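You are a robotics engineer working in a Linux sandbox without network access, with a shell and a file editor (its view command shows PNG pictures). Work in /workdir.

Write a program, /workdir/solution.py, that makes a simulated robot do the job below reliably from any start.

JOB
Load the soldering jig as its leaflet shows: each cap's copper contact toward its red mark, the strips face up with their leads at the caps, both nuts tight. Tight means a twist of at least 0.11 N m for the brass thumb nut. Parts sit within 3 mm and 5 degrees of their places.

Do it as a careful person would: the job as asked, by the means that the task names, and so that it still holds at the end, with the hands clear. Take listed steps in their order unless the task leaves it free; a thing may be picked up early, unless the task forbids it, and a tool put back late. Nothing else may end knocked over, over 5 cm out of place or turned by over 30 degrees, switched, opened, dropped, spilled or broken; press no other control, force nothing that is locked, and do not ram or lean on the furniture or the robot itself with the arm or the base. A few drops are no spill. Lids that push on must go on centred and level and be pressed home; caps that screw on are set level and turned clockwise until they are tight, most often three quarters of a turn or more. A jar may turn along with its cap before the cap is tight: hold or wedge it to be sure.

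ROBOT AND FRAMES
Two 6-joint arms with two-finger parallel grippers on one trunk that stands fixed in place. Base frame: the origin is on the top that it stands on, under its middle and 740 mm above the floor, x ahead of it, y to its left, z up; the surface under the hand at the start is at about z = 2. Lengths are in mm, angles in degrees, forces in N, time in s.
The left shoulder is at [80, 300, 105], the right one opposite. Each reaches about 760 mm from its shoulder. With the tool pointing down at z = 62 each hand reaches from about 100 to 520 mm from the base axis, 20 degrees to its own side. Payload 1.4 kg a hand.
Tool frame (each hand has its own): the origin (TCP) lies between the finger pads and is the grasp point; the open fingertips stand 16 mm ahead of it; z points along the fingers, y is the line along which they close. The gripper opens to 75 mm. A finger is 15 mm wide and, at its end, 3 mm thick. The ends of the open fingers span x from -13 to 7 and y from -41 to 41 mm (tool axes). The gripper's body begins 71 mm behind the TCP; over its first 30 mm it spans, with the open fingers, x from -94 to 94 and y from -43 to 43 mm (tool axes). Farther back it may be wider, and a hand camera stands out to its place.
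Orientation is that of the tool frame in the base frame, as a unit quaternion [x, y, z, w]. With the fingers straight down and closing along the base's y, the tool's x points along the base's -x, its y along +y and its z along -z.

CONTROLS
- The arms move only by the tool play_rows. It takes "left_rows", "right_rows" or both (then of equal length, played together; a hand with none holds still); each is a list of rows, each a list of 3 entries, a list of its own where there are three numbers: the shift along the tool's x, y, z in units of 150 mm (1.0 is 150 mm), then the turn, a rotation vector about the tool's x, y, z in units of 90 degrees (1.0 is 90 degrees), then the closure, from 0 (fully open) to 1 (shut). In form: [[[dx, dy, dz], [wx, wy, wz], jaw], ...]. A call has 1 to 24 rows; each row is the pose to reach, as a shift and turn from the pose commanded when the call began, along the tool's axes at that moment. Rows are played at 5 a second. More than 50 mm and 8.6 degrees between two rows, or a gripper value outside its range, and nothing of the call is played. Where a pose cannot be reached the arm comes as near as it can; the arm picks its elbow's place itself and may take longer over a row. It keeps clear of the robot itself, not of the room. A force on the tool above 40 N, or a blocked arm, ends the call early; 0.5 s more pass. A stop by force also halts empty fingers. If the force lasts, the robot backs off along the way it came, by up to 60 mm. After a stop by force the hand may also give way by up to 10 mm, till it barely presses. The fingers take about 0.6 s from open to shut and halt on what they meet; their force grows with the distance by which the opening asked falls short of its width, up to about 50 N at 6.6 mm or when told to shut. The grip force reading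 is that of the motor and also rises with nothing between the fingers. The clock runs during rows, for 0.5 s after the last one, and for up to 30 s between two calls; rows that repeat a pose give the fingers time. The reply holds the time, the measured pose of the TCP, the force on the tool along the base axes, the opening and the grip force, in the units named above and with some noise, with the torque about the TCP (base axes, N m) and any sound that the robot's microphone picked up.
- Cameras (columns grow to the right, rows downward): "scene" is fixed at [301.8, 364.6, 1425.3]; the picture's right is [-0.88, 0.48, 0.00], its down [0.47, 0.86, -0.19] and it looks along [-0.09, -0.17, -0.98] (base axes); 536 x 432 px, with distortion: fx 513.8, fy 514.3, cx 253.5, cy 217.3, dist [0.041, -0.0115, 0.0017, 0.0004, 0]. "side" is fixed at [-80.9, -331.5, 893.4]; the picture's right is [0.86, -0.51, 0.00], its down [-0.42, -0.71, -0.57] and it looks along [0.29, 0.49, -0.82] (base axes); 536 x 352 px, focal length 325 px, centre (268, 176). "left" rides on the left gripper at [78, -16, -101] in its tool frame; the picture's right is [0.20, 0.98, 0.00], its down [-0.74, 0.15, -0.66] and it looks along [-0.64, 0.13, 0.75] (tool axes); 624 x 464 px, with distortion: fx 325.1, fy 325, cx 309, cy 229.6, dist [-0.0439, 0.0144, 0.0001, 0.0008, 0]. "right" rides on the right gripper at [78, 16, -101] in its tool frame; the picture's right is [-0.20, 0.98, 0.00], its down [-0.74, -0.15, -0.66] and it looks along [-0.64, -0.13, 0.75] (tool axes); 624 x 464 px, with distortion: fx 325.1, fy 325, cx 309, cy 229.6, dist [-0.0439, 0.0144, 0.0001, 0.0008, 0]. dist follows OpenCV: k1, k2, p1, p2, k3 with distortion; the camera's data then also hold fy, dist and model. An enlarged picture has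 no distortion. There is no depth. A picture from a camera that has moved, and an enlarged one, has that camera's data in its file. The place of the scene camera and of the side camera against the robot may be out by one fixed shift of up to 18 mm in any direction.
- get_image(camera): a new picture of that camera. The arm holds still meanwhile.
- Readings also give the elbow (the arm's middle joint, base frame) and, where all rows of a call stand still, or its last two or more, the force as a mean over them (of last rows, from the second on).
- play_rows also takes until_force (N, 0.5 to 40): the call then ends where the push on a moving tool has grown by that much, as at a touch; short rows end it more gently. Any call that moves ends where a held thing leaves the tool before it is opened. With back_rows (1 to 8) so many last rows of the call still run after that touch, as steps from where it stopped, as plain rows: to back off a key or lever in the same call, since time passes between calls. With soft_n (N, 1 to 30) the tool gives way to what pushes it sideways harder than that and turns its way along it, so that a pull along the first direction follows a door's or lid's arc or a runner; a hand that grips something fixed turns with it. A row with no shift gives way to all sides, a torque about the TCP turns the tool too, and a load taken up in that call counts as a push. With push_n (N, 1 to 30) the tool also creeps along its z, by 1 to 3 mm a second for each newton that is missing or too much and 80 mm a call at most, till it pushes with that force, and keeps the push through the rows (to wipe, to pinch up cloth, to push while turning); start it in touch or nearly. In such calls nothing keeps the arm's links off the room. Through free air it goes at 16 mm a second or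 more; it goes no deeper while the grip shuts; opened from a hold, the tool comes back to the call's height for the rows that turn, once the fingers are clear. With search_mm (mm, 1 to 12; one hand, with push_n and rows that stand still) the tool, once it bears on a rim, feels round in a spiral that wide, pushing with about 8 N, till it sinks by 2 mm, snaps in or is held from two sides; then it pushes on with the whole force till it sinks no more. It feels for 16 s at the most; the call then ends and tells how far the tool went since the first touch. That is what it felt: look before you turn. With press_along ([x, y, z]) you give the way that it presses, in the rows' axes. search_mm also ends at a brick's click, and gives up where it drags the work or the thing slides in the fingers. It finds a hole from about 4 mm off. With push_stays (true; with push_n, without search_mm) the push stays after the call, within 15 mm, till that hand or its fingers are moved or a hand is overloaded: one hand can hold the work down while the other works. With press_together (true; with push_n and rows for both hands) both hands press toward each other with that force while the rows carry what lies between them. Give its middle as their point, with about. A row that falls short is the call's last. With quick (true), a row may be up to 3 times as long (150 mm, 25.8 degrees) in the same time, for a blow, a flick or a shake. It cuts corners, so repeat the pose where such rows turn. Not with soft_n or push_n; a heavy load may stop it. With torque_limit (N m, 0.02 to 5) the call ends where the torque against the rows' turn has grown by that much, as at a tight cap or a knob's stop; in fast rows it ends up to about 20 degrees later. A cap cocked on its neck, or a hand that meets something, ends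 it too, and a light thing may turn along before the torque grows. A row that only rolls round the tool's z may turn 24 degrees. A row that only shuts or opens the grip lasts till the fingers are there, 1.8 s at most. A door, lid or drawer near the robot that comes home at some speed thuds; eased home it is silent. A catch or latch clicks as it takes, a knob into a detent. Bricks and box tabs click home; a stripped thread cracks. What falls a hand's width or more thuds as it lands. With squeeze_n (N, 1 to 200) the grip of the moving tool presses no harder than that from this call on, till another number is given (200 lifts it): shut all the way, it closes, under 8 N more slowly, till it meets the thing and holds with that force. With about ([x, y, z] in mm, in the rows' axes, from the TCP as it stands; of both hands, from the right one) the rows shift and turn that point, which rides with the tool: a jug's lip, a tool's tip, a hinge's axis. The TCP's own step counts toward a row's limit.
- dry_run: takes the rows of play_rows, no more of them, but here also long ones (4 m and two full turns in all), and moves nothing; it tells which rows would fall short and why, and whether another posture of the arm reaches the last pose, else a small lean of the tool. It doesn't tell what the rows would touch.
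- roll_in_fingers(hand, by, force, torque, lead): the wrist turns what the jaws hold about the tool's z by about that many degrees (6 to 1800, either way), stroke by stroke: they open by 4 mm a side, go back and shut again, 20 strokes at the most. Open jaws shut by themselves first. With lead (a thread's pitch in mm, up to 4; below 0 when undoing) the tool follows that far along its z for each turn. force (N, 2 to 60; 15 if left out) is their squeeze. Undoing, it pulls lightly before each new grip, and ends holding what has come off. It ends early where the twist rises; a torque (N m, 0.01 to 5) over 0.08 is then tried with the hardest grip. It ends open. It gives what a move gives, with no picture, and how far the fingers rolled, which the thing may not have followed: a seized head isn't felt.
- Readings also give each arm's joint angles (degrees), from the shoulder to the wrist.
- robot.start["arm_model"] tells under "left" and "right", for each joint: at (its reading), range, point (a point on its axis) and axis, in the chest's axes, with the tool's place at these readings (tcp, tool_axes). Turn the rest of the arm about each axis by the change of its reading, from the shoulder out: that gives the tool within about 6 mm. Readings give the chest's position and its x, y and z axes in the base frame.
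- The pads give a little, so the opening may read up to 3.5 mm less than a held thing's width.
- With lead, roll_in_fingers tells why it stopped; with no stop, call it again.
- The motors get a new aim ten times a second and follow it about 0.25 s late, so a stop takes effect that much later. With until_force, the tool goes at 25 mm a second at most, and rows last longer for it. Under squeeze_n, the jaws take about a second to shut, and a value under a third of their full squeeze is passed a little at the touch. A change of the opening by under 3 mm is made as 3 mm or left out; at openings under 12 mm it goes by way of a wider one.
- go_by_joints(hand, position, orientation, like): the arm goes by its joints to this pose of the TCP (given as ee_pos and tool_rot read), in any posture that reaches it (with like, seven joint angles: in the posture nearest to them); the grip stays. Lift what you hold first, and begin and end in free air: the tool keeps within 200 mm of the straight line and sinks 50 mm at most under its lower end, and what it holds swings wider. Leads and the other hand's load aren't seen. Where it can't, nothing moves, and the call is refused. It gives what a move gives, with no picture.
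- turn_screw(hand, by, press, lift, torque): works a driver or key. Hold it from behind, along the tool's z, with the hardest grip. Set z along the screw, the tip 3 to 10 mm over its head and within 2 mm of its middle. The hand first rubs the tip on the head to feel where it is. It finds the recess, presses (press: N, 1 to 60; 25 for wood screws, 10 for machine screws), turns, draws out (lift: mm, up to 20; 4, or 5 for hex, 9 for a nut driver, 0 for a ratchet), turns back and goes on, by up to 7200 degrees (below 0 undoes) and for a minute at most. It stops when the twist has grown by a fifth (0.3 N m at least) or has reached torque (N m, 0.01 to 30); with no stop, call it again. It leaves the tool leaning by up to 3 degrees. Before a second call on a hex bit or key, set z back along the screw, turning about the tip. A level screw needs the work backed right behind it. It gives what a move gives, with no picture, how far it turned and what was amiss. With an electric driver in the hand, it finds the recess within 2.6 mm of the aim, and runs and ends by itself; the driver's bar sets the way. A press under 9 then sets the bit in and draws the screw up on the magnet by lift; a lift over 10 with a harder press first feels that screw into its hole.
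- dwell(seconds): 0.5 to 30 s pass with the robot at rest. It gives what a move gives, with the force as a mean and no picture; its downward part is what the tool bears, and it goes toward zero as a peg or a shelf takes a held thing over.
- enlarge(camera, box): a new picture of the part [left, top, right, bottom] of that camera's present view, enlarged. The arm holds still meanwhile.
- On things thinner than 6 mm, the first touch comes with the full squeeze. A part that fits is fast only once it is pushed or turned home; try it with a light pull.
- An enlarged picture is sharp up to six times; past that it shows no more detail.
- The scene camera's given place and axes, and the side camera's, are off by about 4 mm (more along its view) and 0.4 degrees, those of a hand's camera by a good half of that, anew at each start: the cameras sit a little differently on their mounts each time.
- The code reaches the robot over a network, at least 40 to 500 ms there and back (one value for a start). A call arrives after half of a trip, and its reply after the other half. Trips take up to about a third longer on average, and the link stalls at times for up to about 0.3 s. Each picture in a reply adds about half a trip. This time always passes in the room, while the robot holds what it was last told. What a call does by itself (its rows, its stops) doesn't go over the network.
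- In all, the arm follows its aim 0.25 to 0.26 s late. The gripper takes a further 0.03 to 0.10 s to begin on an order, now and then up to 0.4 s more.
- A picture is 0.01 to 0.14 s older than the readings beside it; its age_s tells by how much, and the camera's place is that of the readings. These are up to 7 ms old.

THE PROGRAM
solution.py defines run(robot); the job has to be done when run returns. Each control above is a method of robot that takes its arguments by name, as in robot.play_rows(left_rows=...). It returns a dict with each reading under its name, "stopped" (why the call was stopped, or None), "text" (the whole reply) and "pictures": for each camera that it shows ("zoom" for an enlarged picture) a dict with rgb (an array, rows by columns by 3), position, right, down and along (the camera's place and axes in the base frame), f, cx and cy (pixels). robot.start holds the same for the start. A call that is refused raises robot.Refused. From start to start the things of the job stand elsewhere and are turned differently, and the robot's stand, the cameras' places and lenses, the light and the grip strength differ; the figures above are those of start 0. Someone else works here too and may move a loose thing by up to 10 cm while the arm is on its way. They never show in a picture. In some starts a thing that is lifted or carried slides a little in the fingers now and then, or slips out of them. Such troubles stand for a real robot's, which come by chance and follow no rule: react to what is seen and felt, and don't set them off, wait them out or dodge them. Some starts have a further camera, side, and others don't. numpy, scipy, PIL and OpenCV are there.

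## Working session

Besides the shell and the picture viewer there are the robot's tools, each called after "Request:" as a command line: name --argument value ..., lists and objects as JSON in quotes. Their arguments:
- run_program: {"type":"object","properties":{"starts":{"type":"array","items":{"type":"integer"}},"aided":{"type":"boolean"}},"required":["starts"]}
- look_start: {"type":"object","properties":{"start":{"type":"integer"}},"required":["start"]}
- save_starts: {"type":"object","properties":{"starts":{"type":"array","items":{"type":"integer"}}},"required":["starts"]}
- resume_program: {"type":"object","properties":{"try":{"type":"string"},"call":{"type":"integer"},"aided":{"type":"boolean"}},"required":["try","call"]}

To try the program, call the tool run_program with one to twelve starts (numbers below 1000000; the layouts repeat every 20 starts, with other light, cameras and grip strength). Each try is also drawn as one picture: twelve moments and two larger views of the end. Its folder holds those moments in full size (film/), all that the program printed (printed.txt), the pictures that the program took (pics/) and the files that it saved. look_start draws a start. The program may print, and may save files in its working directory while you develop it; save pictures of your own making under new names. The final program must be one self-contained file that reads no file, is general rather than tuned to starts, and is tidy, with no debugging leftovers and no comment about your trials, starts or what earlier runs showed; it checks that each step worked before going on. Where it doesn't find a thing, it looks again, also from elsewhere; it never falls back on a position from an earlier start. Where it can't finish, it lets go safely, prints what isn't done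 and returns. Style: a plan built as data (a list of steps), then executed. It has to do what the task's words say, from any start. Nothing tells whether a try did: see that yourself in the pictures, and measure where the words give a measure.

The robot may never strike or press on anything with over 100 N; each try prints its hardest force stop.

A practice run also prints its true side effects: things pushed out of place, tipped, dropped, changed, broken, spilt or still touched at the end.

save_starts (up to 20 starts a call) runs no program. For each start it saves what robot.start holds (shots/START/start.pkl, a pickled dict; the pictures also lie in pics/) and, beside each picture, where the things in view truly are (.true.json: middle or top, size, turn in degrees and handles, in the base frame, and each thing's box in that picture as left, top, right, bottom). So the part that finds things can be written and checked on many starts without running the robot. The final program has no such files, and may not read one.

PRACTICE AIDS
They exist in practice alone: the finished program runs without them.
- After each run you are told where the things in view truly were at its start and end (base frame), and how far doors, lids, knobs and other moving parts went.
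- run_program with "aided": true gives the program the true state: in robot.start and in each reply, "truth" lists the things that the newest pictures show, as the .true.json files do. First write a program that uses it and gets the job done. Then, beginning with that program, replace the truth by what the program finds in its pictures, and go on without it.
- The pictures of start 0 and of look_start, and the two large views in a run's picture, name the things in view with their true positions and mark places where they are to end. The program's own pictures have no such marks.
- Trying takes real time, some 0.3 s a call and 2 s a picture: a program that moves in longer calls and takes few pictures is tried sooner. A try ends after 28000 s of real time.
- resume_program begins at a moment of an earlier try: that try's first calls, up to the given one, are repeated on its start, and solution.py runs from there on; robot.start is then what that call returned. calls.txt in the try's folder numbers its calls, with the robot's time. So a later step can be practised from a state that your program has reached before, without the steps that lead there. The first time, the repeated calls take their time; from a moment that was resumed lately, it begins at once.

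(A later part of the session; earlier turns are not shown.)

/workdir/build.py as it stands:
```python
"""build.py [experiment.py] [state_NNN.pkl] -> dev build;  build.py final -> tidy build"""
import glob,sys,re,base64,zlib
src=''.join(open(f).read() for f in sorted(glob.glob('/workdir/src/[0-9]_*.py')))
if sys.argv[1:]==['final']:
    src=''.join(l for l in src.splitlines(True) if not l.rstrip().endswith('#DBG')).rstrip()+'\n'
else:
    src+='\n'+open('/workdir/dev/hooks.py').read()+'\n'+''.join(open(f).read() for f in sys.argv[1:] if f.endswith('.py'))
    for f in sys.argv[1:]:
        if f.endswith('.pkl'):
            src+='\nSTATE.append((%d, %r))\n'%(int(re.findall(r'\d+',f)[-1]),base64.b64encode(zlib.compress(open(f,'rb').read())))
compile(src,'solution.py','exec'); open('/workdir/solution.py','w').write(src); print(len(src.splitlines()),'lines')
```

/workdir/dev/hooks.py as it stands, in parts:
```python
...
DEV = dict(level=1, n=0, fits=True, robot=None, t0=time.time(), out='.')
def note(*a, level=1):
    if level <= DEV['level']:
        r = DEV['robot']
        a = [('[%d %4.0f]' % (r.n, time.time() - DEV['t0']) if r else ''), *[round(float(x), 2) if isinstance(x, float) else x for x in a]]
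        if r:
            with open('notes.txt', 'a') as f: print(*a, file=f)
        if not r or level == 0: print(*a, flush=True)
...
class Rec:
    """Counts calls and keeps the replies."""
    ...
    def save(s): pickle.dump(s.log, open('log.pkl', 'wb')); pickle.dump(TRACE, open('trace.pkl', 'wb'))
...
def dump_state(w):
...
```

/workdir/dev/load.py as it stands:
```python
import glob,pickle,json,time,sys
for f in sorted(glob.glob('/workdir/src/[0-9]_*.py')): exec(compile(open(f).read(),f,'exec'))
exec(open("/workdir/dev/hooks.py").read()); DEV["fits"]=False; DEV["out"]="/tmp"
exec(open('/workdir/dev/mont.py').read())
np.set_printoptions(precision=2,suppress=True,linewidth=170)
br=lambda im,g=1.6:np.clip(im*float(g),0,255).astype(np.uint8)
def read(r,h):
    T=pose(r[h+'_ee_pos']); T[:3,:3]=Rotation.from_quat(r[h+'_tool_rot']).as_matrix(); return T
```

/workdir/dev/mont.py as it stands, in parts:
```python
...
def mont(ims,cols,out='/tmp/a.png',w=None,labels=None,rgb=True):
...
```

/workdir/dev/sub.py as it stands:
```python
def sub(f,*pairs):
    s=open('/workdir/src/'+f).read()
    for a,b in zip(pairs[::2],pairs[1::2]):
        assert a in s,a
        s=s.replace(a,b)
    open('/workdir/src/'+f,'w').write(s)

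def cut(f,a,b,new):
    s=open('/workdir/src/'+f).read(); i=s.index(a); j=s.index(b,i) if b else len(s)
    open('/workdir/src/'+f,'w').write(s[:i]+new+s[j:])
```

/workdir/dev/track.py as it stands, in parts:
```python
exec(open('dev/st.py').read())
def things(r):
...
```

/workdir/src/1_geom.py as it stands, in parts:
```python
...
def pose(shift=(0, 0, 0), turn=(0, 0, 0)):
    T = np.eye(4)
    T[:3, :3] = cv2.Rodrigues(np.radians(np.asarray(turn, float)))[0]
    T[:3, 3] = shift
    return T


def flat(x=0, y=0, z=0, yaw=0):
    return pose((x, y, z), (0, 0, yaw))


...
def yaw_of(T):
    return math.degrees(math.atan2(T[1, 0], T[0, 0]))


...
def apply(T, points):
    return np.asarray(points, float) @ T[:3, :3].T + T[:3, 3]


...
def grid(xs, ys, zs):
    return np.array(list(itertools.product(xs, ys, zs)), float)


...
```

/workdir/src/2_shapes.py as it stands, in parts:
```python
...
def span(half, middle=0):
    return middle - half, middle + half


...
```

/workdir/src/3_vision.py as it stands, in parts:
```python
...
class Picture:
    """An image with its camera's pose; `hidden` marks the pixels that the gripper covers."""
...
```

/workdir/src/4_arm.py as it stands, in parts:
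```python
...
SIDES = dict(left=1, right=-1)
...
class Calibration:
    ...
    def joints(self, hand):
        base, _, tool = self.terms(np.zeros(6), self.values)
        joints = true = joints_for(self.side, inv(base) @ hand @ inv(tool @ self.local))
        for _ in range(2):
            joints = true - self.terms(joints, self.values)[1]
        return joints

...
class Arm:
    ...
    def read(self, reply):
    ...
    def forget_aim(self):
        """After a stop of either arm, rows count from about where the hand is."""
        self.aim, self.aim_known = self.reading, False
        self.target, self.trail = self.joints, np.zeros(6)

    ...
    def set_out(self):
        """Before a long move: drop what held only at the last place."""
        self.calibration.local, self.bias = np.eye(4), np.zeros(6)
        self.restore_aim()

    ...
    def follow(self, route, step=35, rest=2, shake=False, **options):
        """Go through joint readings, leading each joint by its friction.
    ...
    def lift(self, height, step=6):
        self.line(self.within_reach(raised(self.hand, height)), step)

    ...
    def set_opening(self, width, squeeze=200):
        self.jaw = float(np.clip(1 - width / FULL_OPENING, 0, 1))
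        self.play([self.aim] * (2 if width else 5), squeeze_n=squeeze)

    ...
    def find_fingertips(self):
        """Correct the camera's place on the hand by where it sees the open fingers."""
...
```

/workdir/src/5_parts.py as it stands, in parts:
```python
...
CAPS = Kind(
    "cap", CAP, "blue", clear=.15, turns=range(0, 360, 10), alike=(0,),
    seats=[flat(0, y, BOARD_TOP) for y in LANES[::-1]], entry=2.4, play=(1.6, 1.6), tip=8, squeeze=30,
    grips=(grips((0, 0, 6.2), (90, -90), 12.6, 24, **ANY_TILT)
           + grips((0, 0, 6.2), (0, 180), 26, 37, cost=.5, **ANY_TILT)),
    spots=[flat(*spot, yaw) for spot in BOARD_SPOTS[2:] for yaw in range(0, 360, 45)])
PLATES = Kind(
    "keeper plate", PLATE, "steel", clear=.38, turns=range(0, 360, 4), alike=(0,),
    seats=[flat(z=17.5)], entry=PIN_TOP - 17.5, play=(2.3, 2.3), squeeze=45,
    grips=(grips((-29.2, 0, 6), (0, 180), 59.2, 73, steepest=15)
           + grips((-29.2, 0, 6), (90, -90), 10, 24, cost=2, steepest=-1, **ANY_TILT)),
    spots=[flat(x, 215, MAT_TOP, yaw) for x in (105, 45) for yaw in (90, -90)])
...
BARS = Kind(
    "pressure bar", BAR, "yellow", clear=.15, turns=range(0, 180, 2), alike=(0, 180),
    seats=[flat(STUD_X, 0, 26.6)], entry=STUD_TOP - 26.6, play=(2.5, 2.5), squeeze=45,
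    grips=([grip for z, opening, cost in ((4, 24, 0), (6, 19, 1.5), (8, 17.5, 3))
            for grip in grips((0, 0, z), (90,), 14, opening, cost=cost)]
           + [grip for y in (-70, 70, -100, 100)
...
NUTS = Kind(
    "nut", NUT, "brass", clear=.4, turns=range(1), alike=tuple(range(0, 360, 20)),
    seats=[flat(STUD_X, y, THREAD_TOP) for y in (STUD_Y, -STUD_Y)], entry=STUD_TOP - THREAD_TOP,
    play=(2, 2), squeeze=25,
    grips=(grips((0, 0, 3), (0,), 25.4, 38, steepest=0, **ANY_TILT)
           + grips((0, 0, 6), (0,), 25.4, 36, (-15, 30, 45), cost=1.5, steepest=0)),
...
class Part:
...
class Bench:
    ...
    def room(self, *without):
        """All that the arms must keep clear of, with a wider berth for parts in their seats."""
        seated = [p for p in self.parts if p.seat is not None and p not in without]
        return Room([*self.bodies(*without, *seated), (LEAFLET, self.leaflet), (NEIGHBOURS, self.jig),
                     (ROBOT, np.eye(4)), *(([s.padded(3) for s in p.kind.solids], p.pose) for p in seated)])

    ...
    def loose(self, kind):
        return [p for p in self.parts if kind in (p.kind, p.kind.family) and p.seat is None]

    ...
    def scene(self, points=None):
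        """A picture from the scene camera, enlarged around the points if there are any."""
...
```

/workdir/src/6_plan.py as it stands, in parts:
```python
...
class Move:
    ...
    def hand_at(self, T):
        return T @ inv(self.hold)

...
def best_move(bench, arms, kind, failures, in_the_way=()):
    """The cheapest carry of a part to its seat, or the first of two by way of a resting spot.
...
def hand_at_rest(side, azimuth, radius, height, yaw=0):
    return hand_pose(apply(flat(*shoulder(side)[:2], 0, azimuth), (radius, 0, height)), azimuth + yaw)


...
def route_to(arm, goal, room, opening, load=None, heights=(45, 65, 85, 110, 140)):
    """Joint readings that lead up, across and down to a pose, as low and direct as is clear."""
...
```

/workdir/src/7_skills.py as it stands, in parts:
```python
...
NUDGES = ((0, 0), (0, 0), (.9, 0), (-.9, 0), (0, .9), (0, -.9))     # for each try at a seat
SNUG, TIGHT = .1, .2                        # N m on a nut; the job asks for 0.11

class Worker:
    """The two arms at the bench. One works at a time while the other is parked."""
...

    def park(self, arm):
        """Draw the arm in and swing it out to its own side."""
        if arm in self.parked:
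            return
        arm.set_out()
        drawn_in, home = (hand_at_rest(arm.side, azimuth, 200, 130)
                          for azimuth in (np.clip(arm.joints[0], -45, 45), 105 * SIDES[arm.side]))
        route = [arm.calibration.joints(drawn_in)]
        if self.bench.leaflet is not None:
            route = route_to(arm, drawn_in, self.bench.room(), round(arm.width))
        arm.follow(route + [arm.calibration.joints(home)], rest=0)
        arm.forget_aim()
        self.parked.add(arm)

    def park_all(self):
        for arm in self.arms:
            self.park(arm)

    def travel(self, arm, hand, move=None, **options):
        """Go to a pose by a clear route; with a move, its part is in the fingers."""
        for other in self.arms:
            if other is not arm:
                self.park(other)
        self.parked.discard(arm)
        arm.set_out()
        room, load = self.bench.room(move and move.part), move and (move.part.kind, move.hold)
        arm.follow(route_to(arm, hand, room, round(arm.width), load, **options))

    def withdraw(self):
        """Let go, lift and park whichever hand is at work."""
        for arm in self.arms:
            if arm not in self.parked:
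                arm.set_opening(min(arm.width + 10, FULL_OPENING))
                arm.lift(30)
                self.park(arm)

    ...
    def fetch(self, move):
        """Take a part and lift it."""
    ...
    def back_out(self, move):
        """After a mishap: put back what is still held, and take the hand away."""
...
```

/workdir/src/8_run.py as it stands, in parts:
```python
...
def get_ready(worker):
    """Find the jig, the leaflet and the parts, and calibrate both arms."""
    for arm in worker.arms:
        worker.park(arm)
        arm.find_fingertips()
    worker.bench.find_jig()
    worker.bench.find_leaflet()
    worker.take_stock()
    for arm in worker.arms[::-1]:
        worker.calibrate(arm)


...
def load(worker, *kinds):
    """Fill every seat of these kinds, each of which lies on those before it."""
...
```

View /tmp/a.png

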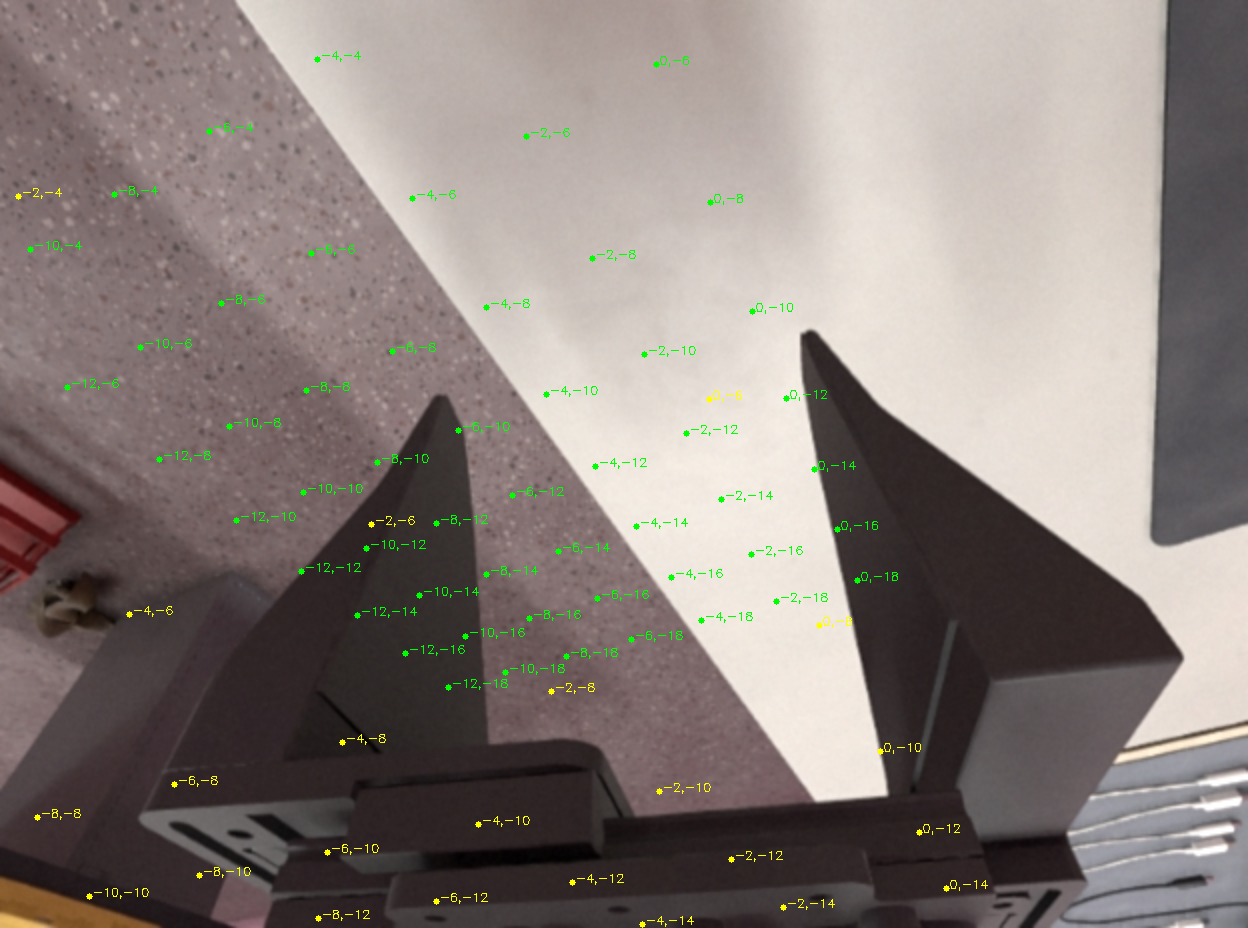

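```bash
cd /workdir && cat > /tmp/w/e3.py <<'EOF'
import sys; sys.path.insert(0,'/workdir/dev')
from sub import *
cut('7_skills.py','    def park(self, arm):','    def park_all','''    def swing_out(self, arm, *places):
        """Draw the arm in and swing it out to its own side, through places (azimuth, radius)."""
        arm.set_out()
        drawn_in = hand_at_rest(arm.side, np.clip(arm.joints[0], -45, 45), 200, 130)
        route = [] if abs(arm.joints[0]) > 90 else [arm.calibration.joints(drawn_in)]
        if route and self.bench.leaflet is not None:
            route = route_to(arm, drawn_in, self.bench.room(), round(arm.width))
        rests = [hand_at_rest(arm.side, azimuth * SIDES[arm.side], radius, 130) for azimuth, radius in places]
        arm.follow(route + [arm.calibration.joints(T) for T in rests], rest=1)

    def park(self, arm):
        if arm not in self.parked:
            self.swing_out(arm, ASIDE, BEHIND)
            arm.forget_aim()
            self.parked.add(arm)

''')
sub('7_skills.py','''        self.parked.discard(arm)
        arm.set_out()
''','''        if arm in self.parked:
            self.parked.remove(arm)
            self.swing_out(arm, ASIDE)
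        arm.set_out()
''','''SNUG, TIGHT =''','''ASIDE, BEHIND = (105, 200), (140, 330)      # behind the bench an arm hides nothing from above
SNUG, TIGHT =''')
sub('8_run.py','''        worker.park(arm)
        arm.find_fingertips()
''','''        worker.swing_out(arm, ASIDE)
        arm.find_fingertips()
        worker.park(arm)
''')
EOF
python3 /tmp/w/e3.py
cat > dev/drops.py <<'EOF'
def pack(p): return dict({k: v for k, v in p.__dict__.items() if k not in ('rgb', 'log', 'hidden')}, rgb=cv2.imencode('.jpg', p.rgb, [1, 97])[1], hidden=cv2.imencode('.png', p.hidden)[1])
def tiles_of(b):
    (x0, x1), (y0, y1) = b.AREA
    xs, ys = np.linspace(x0, x1, 3), np.linspace(y0, y1, 5)
    return [b.scene(apply(b.jig, [(x, y, 10) for x in xs[i:i + 2] for y in ys[j:j + 2]])) for i in range(2) for j in range(4)]
def things(r):
    t = r['truth']; return t['things'] if isinstance(t, dict) else t
def drop_one(w, kind, where, k, rng):
    b = w.bench
    move = best_move(b, w.arms, kind, [])
    w.fetch(move); arm = move.arm
    x, y, z, yaw = where
    T = b.jig @ flat(x, y, z, yaw) if yaw is not None else flat(*apply(b.jig, (x, y, z)), yaw_of(move.goal))
    try: w.travel(arm, move.hand_at(T), move)
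    except NoWay: note('no way'); w.back_out(move); return
    arm.set_opening(move.grip.width + 14); arm.lift(20); b.parts.remove(move.part)
    w.park_all()
    tiles = tiles_of(b); b.scene(); tr = things(DEV['robot'].log[-1][2])
    word = kind.name.split()[-1]
    cand = [t for t in tr if word in t['name'] and all(norm(np.array(t['centre'][:2]) + DEV['aided'][:2] - c[:2]) > 7 for c in [p.pose[:3, 3] for p in b.parts if p.kind is kind] + DEV['gone'].get(word, []))]
    note('dropped', kind.name, np.array(where[:3]), [(t['centre'], t['yaw'], t['tilt']) for t in cand], level=0)
    for t in cand[:1]:
        c = np.array(t['centre']) + DEV['aided']; DEV['gone'].setdefault(word, []).append(c)
        r = kind.reach + 20
        close = b.scene(c + grid(span(r), span(r), [0]))
        pickle.dump(dict(kind=kind.name, truth=t, all=tr, off=DEV['aided'], state=dump_state(w), tiles=[pack(p) for p in tiles], before=[pack(p) for p in DEV['before']], close=pack(close)), open('drop_%d.pkl' % k, 'wb'))
        b.parts.append(Part(replace(kind, name='junk', solids=[replace(kind.solids[0], z=(0, t['foot_top_z'][1]))]) if False else kind, flat(*c[:2], t['foot_top_z'][1] - kind.height, t['yaw'] + (90 if kind in (PLATES, BARS) else 0)), 99))
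    DEV['before'] = tiles
def run(robot):
    R = Rec(robot, False); DEV['level'] = 2; DEV['fits'] = False; DEV['gone'] = {}
    rng = np.random.default_rng(int(1e3 * abs(robot.start['left_ee_pos'][2] + robot.start['right_ee_pos'][0])))
    try:
        w = Worker(R); get_ready(w); b = w.bench
        DEV['aided'] = b.jig[:3, 3] - (50 * round((b.jig[0, 3] - 205.5) / 50) + 205.5, 10 * round(b.jig[1, 3] / 10), 0)
        w.park_all(); DEV['before'] = tiles_of(b); u = rng.uniform
        plate = b.loose(PLATES)[0]; handle = apply(inv(b.jig) @ plate.pose, (-29, 0, 0))
        plan = [(CAPS, (u(-55, -38), u(-120, -20), u(45, 65), None)), (CAPS, (u(70, 170), u(160, 175), u(45, 65), None)),
                (CAPS, (54 + u(-14, 14), -135 + u(-14, 14), 66, None)), (CAPS, (u(10, 28), u(-60, 60), u(45, 65), None)),
                (CAPS, (u(64, 80), u(-60, 100), u(45, 65), None)),
                (NUTS, (u(-45, -38), u(20, 120), u(45, 70), None)), (NUTS, (u(155, 190), u(-100, 0), u(45, 80), None)),
                (BARS, (u(90, 190), u(-60, 20), 70, None)), (PLATES, (u(-75, -35), u(0, 90), u(45, 70), None))]
        for k, (kind, where) in enumerate(plan):
            try: drop_one(w, kind, where, k, rng)
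            except Trouble as t: note('TROUBLE', t, level=0); w.withdraw()
    except Exception: note(traceback.format_exc(), level=0)
    finally: R.save()
EOF
python3 build.py dev/drops.py; python3 - <<'EOF'
import pickle
L=pickle.load(open('/workdir/runs/035_start29/log.pkl','rb'))
for l in L:
    if 'truth' in l[2]:
        t=l[2]['truth']; t=t['things'] if isinstance(t,dict) else t
        for x in t:
            if 'plate' in x['name'] or 'nut' in x['name']: print(x)
        break
EOF
```

```text
2155 lines
{'name': 'keeper plate', 'centre': [249.0, 140.0, 28.0], 'size': [296.0, 58.0, 21.0], 'yaw': -90.0, 'tilt': 0, 'foot_top_z': [18.0, 39.0]}
{'name': 'brass thumb nut', 'centre': [309.0, 275.0, 53.0], 'size': [26.0, 26.0, 13.0], 'yaw': -168.0, 'tilt': 0, 'foot_top_z': [46.0, 59.0]}
{'name': 'brass thumb nut', 'centre': [412.0, -74.0, 15.0], 'size': [26.0, 26.0, 13.0], 'yaw': 87.0, 'tilt': 90, 'foot_top_z': [-3.0, 33.0]}
```

Request:
run_program --starts '[40,41,43,44,47,50]' --aided true

```text
start 40: the program ran to its end; ended at 498 s after 312 calls; force stops 0; side effects: none; picture: runs/037_start40/film.png
truly, at the start (base frame, mm): blue switch cap middle [200.0, 445.0, 8.0], turned -156.0 degrees; short led strip middle [259.0, -114.0, 27.0], turned 180.0 degrees; blue switch cap middle [201.0, 519.0, 8.0], turned 29.0 degrees; short led strip middle [259.0, -145.0, 27.0], turned 180.0 degrees; blue switch cap middle [279.0, 451.0, 8.0], turned 150.0 degrees; short led strip middle [259.0, -176.0, 27.0], turned 180.0 degrees; blue switch cap middle [296.0, 547.0, 8.0], turned 127.0 degrees; short led strip middle [259.0, -207.0, 27.0], turned 180.0 degrees; blue switch cap middle [503.0, 451.0, 8.0], turned 47.0 degrees; short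 led strip middle [259.0, -238.0, 27.0], turned 180.0 degrees; keeper plate middle [350.0, 346.0, 13.0], turned -3.0 degrees; pressure bar middle [158.0, -35.0, 9.0], turned -88.0 degrees; brass thumb nut middle [367.0, -42.0, 9.0], turned -167.0 degrees; brass thumb nut middle [430.0, -183.0, 9.0], turned 161.0 degrees; scrap tray middle [265.0, -420.0, 16.0], turned -87.0 degrees; jig leaflet middle [546.0, 74.0, 135.0], turned -86.0 degrees
truly, at the end (base frame, mm): blue switch cap middle [200.0, 445.0, 8.0], turned -156.0 degrees; short led strip middle [259.0, -114.0, 27.0], turned 180.0 degrees; blue switch cap middle [296.0, 200.0, 34.0], turned 179.0 degrees; short led strip middle [259.0, -145.0, 27.0], turned 180.0 degrees; blue switch cap middle [299.0, 308.0, 17.0], turned 160.0 degrees; short led strip middle [259.0, -176.0, 27.0], turned 180.0 degrees; blue switch cap middle [356.0, -10.0, 20.0], turned 66.0 degrees; short led strip middle [259.0, -207.0, 27.0], turned 180.0 degrees; blue switch cap middle [212.0, 127.0, 29.0], turned 168.0 degrees; short led strip middle [259.0, -238.0, 27.0], turned 180.0 degrees; keeper plate middle [160.0, 192.0, 37.0], turned -89.0 degrees; pressure bar middle [296.0, 120.0, 21.0], turned -90.0 degrees; brass thumb nut middle [157.0, 168.0, 15.0], turned -92.0 degrees; brass thumb nut middle [350.0, 53.0, 27.0], turned -93.0 degrees
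[107  217] dropped cap [-45.38 -91.66  57.82] [([200.0, 445.0, 8.0], -156.0, 0), ([156.0, 51.0, 23.0], -178.0, 2), ([279.0, 451.0, 8.0], 150.0, 0), ([296.0, 547.0, 8.0], 127.0, 0), ([503.0, 451.0, 8.0], 47.0, 0)]
[135  250] dropped cap [ 91.18 161.79  51.05] [([156.0, 51.0, 23.0], -178.0, 2), ([292.0, 307.0, 18.0], 165.0, 22), ([296.0, 547.0, 8.0], 127.0, 0), ([503.0, 451.0, 8.0], 47.0, 0)]
[165  289] dropped cap [  55.96 -136.32   66.  ] [([292.0, 307.0, 18.0], 165.0, 22), ([356.0, -10.0, 20.0], 66.0, 0), ([503.0, 451.0, 8.0], 47.0, 0)]
[194  326] dropped cap [ 27.89 -21.12  46.3 ] [([356.0, -10.0, 20.0], 66.0, 0), ([212.0, 127.0, 29.0], 168.0, 20)]
[195  327] TROUBLE no cap can be brought to its place
[227  369] dropped nut [-38.26  27.54  48.18] [([157.0, 165.0, 15.0], -92.0, 90), ([430.0, -183.0, 9.0], 161.0, 0)]
[256  406] dropped nut [160.78 -72.98  58.08] [([350.0, 53.0, 27.0], -93.0, 90)]
[284  438] dropped pressure bar [ 90.06 -19.67  70.  ] [([296.0, 120.0, 21.0], -90.0, 0)]
[311  472] dropped keeper plate [-35.92  45.72  46.27] [([160.0, 192.0, 37.0], -89.0, 14)]

start 41: the program ran to its end; ended at 484 s after 270 calls; force stops 0; side effects: none; picture: runs/037_start41/film.png
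truly, at the start (base frame, mm): blue switch cap middle [248.0, 337.0, 8.0], turned -152.0 degrees; short led strip middle [309.0, -264.0, 27.0], turned 180.0 degrees; blue switch cap middle [262.0, 408.0, 8.0], turned 165.0 degrees; short led strip middle [309.0, -295.0, 27.0], turned 180.0 degrees; blue switch cap middle [325.0, 324.0, 8.0], turned 164.0 degrees; short led strip middle [309.0, -326.0, 27.0], turned 180.0 degrees; blue switch cap middle [394.0, 413.0, 8.0], turned 33.0 degrees; short led strip middle [309.0, -357.0, 27.0], turned 180.0 degrees; blue switch cap middle [429.0, 287.0, 8.0], turned -92.0 degrees; short led strip middle [309.0, -388.0, 27.0], turned 180.0 degrees; keeper plate middle [365.0, 205.0, 13.0], turned 0.0 degrees; pressure bar middle [374.0, -186.0, 9.0], turned 0.0 degrees; brass thumb nut middle [451.0, -259.0, 9.0], turned -111.0 degrees; brass thumb nut middle [535.0, -280.0, 9.0], turned -147.0 degrees; scrap tray middle [315.0, -570.0, 16.0], turned -87.0 degrees; carton of jig spares middle [580.0, 580.0, 50.0], turned -87.0 degrees
truly, at the end (base frame, mm): 
[105  216] dropped cap [-38.65 -82.64  57.64] [([201.0, -104.0, 15.0], 151.0, 25)]
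[133  252] dropped cap [127.08 170.55  50.61] [([382.0, 158.0, 17.0], 178.0, 28)]
[161  289] dropped cap [  45.62 -140.68   66.  ] [([257.0, -112.0, 22.0], 148.0, 6)]
[162  296] TROUBLE no cap can be brought to its place
[162  302] TROUBLE no cap can be brought to its place
[192  346] dropped nut [-41.67  56.94  64.69] [([184.0, 66.0, 8.0], 46.0, 174)]
[224  392] dropped nut [187.27 -48.03  79.87] []
[238  410] TROUBLE the right arm stopped: stopped in row 4 (right hand): the held thing left the tool; the commanded pose is now the measured one
[270  460] dropped keeper plate [-68.97  61.88  59.4 ] []

start 43: the program ran to its end; ended at 518 s after 319 calls; force stops 0; side effects: none; picture: runs/037_start43/film.png
truly, at the start (base frame, mm): blue switch cap middle [240.0, 440.0, 8.0], turned -150.0 degrees; short led strip middle [309.0, -114.0, 27.0], turned 180.0 degrees; blue switch cap middle [278.0, 514.0, 8.0], turned 16.0 degrees; short led strip middle [309.0, -145.0, 27.0], turned 180.0 degrees; blue switch cap middle [322.0, 444.0, 8.0], turned 162.0 degrees; short led strip middle [309.0, -176.0, 27.0], turned 180.0 degrees; blue switch cap middle [503.0, 479.0, 8.0], turned -12.0 degrees; short led strip middle [309.0, -207.0, 27.0], turned 180.0 degrees; blue switch cap middle [422.0, 484.0, 8.0], turned 124.0 degrees; short led strip middle [309.0, -238.0, 27.0], turned 180.0 degrees; keeper plate middle [367.0, 345.0, 13.0], turned -7.0 degrees; pressure bar middle [363.0, -52.0, 9.0], turned 0.0 degrees; brass thumb nut middle [434.0, -156.0, 9.0], turned 177.0 degrees; brass thumb nut middle [545.0, -273.0, 9.0], turned -76.0 degrees; scrap tray middle [315.0, -420.0, 16.0], turned -87.0 degrees; lens bezel middle [325.0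, -580.0, 142.0], turned -90.0 degrees
truly, at the end (base frame, mm): 
[107  210] dropped cap [-45.69 -28.04  48.08] [([240.0, 440.0, 8.0], -150.0, 0), ([192.0, 115.0, 8.0], 175.0, 6), ([322.0, 444.0, 8.0], 162.0, 0), ([503.0, 479.0, 8.0], -12.0, 0), ([422.0, 484.0, 8.0], 124.0, 0)]
[135  243] dropped cap [122.74 168.58  50.41] [([192.0, 115.0, 8.0], 175.0, 6), ([376.0, 306.0, 27.0], -172.0, 19), ([503.0, 479.0, 8.0], -12.0, 0), ([422.0, 484.0, 8.0], 124.0, 0)]
[166  281] dropped cap [  55.6  -122.61   66.  ] [([376.0, 306.0, 27.0], -172.0, 19), ([503.0, 479.0, 8.0], -12.0, 0), ([333.0, 43.0, 21.0], 102.0, 176)]
[197  316] dropped cap [18.18 49.41 64.39] [([255.0, 195.0, 23.0], -179.0, 6), ([333.0, 43.0, 21.0], 102.0, 176)]
[198  317] TROUBLE no cap can be brought to its place
[228  356] dropped nut [-38.49 100.94  62.27] [([186.0, 156.0, 7.0], 136.0, 11), ([545.0, -273.0, 9.0], -76.0, 0)]
[259  399] dropped nut [167.49 -38.16  71.02] [([348.0, 124.0, 21.0], -162.0, 180)]
[291  440] dropped pressure bar [187.23   3.23  70.  ] []
[319  475] dropped keeper plate [-40.93   1.27  69.22] []

start 44: the program ran to its end; ended at 626 s after 313 calls; force stops 0; side effects: none; picture: runs/037_start44/film.png
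truly, at the start (base frame, mm): blue switch cap middle [198.0, 437.0, 8.0], turned -154.0 degrees; short led strip middle [259.0, -114.0, 27.0], turned 180.0 degrees; blue switch cap middle [145.0, 517.0, 8.0], turned 65.0 degrees; short led strip middle [259.0, -145.0, 27.0], turned 180.0 degrees; blue switch cap middle [274.0, 424.0, 8.0], turned 169.0 degrees; short led strip middle [259.0, -176.0, 27.0], turned 180.0 degrees; blue switch cap middle [247.0, 519.0, 8.0], turned -129.0 degrees; short led strip middle [259.0, -207.0, 27.0], turned 180.0 degrees; blue switch cap middle [369.0, 440.0, 8.0], turned 121.0 degrees; short led strip middle [259.0, -238.0, 27.0], turned 180.0 degrees; keeper plate middle [315.0, 355.0, 13.0], turned 0.0 degrees; pressure bar middle [311.0, -39.0, 9.0], turned -1.0 degrees; brass thumb nut middle [382.0, -164.0, 9.0], turned 109.0 degrees; brass thumb nut middle [446.0, -117.0, 9.0], turned -19.0 degrees; scrap tray middle [265.0, -420.0, 16.0], turned -87.0 degrees; jig leaflet middle [584.0, 140.0, 135.0], turned -90.0 degrees
truly, at the end (base frame, mm): blue switch cap middle [143.0, 103.0, 8.0], turned -177.0 degrees; short led strip middle [259.0, -114.0, 27.0], turned 180.0 degrees; blue switch cap middle [229.0, -40.0, 14.0], turned -109.0 degrees; short led strip middle [259.0, -145.0, 27.0], turned 180.0 degrees; blue switch cap middle [215.0, 167.0, 30.0], turned 176.0 degrees; short led strip middle [259.0, -176.0, 27.0], turned 180.0 degrees; blue switch cap middle [284.0, 320.0, 22.0], turned 147.0 degrees; short led strip middle [259.0, -207.0, 27.0], turned 180.0 degrees; blue switch cap middle [295.0, 199.0, 20.0], turned -167.0 degrees; short led strip middle [259.0, -238.0, 27.0], turned 180.0 degrees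; keeper plate middle [315.0, 355.0, 13.0], turned 0.0 degrees; pressure bar middle [326.0, 129.0, 21.0], turned -90.0 degrees; brass thumb nut middle [382.0, -164.0, 9.0], turned 109.0 degrees; brass thumb nut middle [352.0, 55.0, 21.0], turned 19.0 degrees
[108  250] dropped cap [-53.74 -38.03  46.45] [([143.0, 103.0, 8.0], -177.0, 6)]
[136  289] dropped cap [ 73.54 161.04  48.14] [([284.0, 320.0, 22.0], 147.0, 103)]
[166  334] dropped cap [  50.46 -141.45   66.  ] [([231.0, -15.0, 29.0], -124.0, 19)]
[194  370] dropped cap [20.73 29.51 61.57] [([215.0, 167.0, 30.0], 176.0, 18)]
[223  407] dropped cap [74.24 55.05 54.12] [([295.0, 199.0, 20.0], -167.0, 0)]
[282  513] dropped nut [158.59 -70.59  70.98] [([352.0, 55.0, 21.0], 19.0, 0)]
[312  557] dropped pressure bar [119.62  -9.67  70.  ] [([326.0, 129.0, 21.0], -90.0, 0)]
[313  558] TROUBLE no keeper plate can be brought to its place

start 47: the program ran to its end; ended at 548 s after 315 calls; force stops 0; side effects: none; picture: runs/037_start47/film.png
truly, at the start (base frame, mm): blue switch cap middle [251.0, 300.0, 8.0], turned -176.0 degrees; short led strip middle [309.0, -264.0, 27.0], turned 180.0 degrees; blue switch cap middle [202.0, 372.0, 8.0], turned -77.0 degrees; short led strip middle [309.0, -295.0, 27.0], turned 180.0 degrees; blue switch cap middle [317.0, 316.0, 8.0], turned 180.0 degrees; short led strip middle [309.0, -326.0, 27.0], turned 180.0 degrees; blue switch cap middle [324.0, 400.0, 8.0], turned -89.0 degrees; short led strip middle [309.0, -357.0, 27.0], turned 180.0 degrees; blue switch cap middle [396.0, 316.0, 8.0], turned -40.0 degrees; short led strip middle [309.0, -388.0, 27.0], turned 180.0 degrees; keeper plate middle [359.0, 202.0, 13.0], turned 1.0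 degrees; pressure bar middle [361.0, -186.0, 9.0], turned -2.0 degrees; brass thumb nut middle [560.0, -246.0, 9.0], turned 58.0 degrees; brass thumb nut middle [576.0, -361.0, 9.0], turned -82.0 degrees; scrap tray middle [315.0, -570.0, 16.0], turned -87.0 degrees; carton of jig spares middle [580.0, 580.0, 50.0], turned -87.0 degrees
truly, at the end (base frame, mm): blue switch cap middle [313.0, -43.0, 32.0], turned 2.0 degrees; short led strip middle [309.0, -264.0, 27.0], turned 180.0 degrees; blue switch cap middle [382.0, 174.0, 29.0], turned -148.0 degrees; short led strip middle [309.0, -295.0, 27.0], turned 180.0 degrees; blue switch cap middle [255.0, 15.0, 23.0], turned -142.0 degrees; short led strip middle [309.0, -326.0, 27.0], turned 180.0 degrees; blue switch cap middle [287.0, -102.0, 35.0], turned -178.0 degrees; short led strip middle [309.0, -357.0, 27.0], turned 180.0 degrees; blue switch cap middle [199.0, -116.0, 14.0], turned -178.0 degrees; short led strip middle [309.0, -388.0, 27.0], turned 180.0 degrees; keeper plate middle [359.0, 202.0, 13.0], turned 1.0 degrees; pressure bar middle [380.0, -28.0, 21.0], turned 90.0 degrees; brass thumb nut middle [473.0, -57.0, 9.0], turned -135.0 degrees; brass thumb nut middle [178.0, 76.0, 13.0], turned -89.0 degrees
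[107  227] dropped cap [ -51.89 -105.35   59.76] [([199.0, -116.0, 14.0], -178.0, 23)]
[136  264] dropped cap [133.21 163.44  60.32] [([382.0, 174.0, 29.0], -148.0, 0)]
[166  302] dropped cap [  54.81 -130.23   66.  ] [([287.0, -102.0, 35.0], -178.0, 0)]
[195  338] dropped cap [17.24 21.36 63.59] [([255.0, 15.0, 23.0], -142.0, 0)]
[224  375] dropped cap [ 72.19 -57.62  53.84] [([313.0, -43.0, 32.0], 2.0, 8)]
[256  426] dropped nut [-41.09  86.5   66.43] [([178.0, 76.0, 13.0], -89.0, 90)]
[286  470] dropped nut [184.66 -46.37  45.02] [([473.0, -57.0, 9.0], -135.0, 180)]
[314  503] dropped pressure bar [170.13  15.04  70.  ] [([380.0, -28.0, 21.0], 90.0, 0)]
[315  504] TROUBLE no keeper plate can be brought to its place

start 50: the program ran to its end; ended at 433 s after 239 calls; force stops 0; side effects: none; picture: runs/037_start50/film.png
truly, at the start (base frame, mm): blue switch cap middle [240.0, 390.0, 8.0], turned -150.0 degrees; short led strip middle [309.0, -164.0, 27.0], turned 180.0 degrees; blue switch cap middle [238.0, 503.0, 8.0], turned 99.0 degrees; short led strip middle [309.0, -195.0, 27.0], turned 180.0 degrees; blue switch cap middle [305.0, 385.0, 8.0], turned 179.0 degrees; short led strip middle [309.0, -226.0, 27.0], turned 180.0 degrees; blue switch cap middle [324.0, 451.0, 8.0], turned -124.0 degrees; short led strip middle [309.0, -257.0, 27.0], turned 180.0 degrees; blue switch cap middle [512.0, 395.0, 8.0], turned -62.0 degrees; short led strip middle [309.0, -288.0, 27.0], turned 180.0 degrees; keeper plate middle [371.0, 300.0, 13.0], turned 1.0 degrees; pressure bar middle [470.0, 59.0, 9.0], turned 88.0 degrees; brass thumb nut middle [456.0, -178.0, 9.0], turned -73.0 degrees; brass thumb nut middle [522.0, -197.0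, 9.0], turned -69.0 degrees; scrap tray middle [315.0, -470.0, 16.0], turned -87.0 degrees; jig leaflet middle [634.0, 90.0, 135.0], turned -90.0 degrees
truly, at the end (base frame, mm): blue switch cap middle [240.0, 390.0, 8.0], turned -150.0 degrees; short led strip middle [309.0, -164.0, 27.0], turned 180.0 degrees; blue switch cap middle [238.0, 503.0, 8.0], turned 99.0 degrees; short led strip middle [309.0, -195.0, 27.0], turned 180.0 degrees; blue switch cap middle [190.0, 32.0, 8.0], turned 173.0 degrees; short led strip middle [309.0, -226.0, 27.0], turned 180.0 degrees; blue switch cap middle [423.0, 262.0, 16.0], turned 151.0 degrees; short led strip middle [309.0, -257.0, 27.0], turned 180.0 degrees; blue switch cap middle [585.0, 380.0, 8.0], turned -61.0 degrees; short led strip middle [309.0, -288.0, 27.0], turned 180.0 degrees; keeper plate middle [163.0, 110.0, 18.0], turned -92.0 degrees; pressure bar middle [470.0, 59.0, 9.0], turned 88.0 degrees; brass thumb nut middle [442.0, -129.0, 9.0], turned -67.0 degrees; brass thumb nut middle [522.0, -197.0, 9.0], turned -69.0 degrees
[107  208] dropped cap [-53.7  -49.95  47.36] [([240.0, 390.0, 8.0], -150.0, 0), ([238.0, 503.0, 8.0], 99.0, 0), ([190.0, 32.0, 8.0], 173.0, 5), ([324.0, 451.0, 8.0], -124.0, 0), ([512.0, 395.0, 8.0], -62.0, 0)]
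[135  242] dropped cap [159.11 173.38  63.02] [([238.0, 503.0, 8.0], 99.0, 0), ([190.0, 32.0, 8.0], 173.0, 5), ([419.0, 257.0, 18.0], 172.0, 22), ([512.0, 395.0, 8.0], -62.0, 0)]
[142  251] TROUBLE the cap is not where it was
[152  266] TROUBLE the cap is not where it was
[162  281] TROUBLE the cap is not where it was
[182  314] TROUBLE the right arm stopped: stopped in row 5 (right hand): the held thing left the tool; the commanded pose is now the measured one
[193  333] TROUBLE the nut is not where it was
[208  353] TROUBLE the fingers met something beside the pressure bar
[238  392] dropped keeper plate [-73.81  21.85  59.71] [([163.0, 110.0, 18.0], -92.0, 17)]
```

```bash
cd /workdir && cat >> dev/st.py <<'EOF'
def unpack(d):
    p=Picture.__new__(Picture); p.__dict__.update(d); p.rgb=cv2.imdecode(d['rgb'],1); p.hidden=cv2.imdecode(d['hidden'],0)
    p.log=np.log(cv2.GaussianBlur(p.rgb.astype(np.float32),(0,0),.6)+12); return p
def saved_pic(f):
    d=json.load(open(f[:-3]+'json')); d['rgb']=cv2.imread(f)[...,::-1].copy(); return Picture(d)
EOF
cat > /tmp/w/v.py <<'EOF'
exec(open('dev/st.py').read())
ims=[]
for f in sorted(glob.glob('runs/037*/drop_*.pkl')):
    d=pickle.load(open(f,'rb')); p=unpack(d['close']); im=br(p.rgb,110/p.rgb.mean()); 
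    if d['kind'] in('cap','nut'): im=im[66:366,118:418].copy()
    else: im=cv2.resize(im[:,52:484],(300,300))
    cv2.putText(im,f[14:16]+'_'+f[-5]+' t%d'%d['truth']['tilt'],(3,22),0,.8,(255,255,0),2); ims.append(im)
mont(ims,9,w=180); print(len(ims))
EOF
OPENBLAS_NUM_THREADS=1 python3 /tmp/w/v.py
```

```text
36
```

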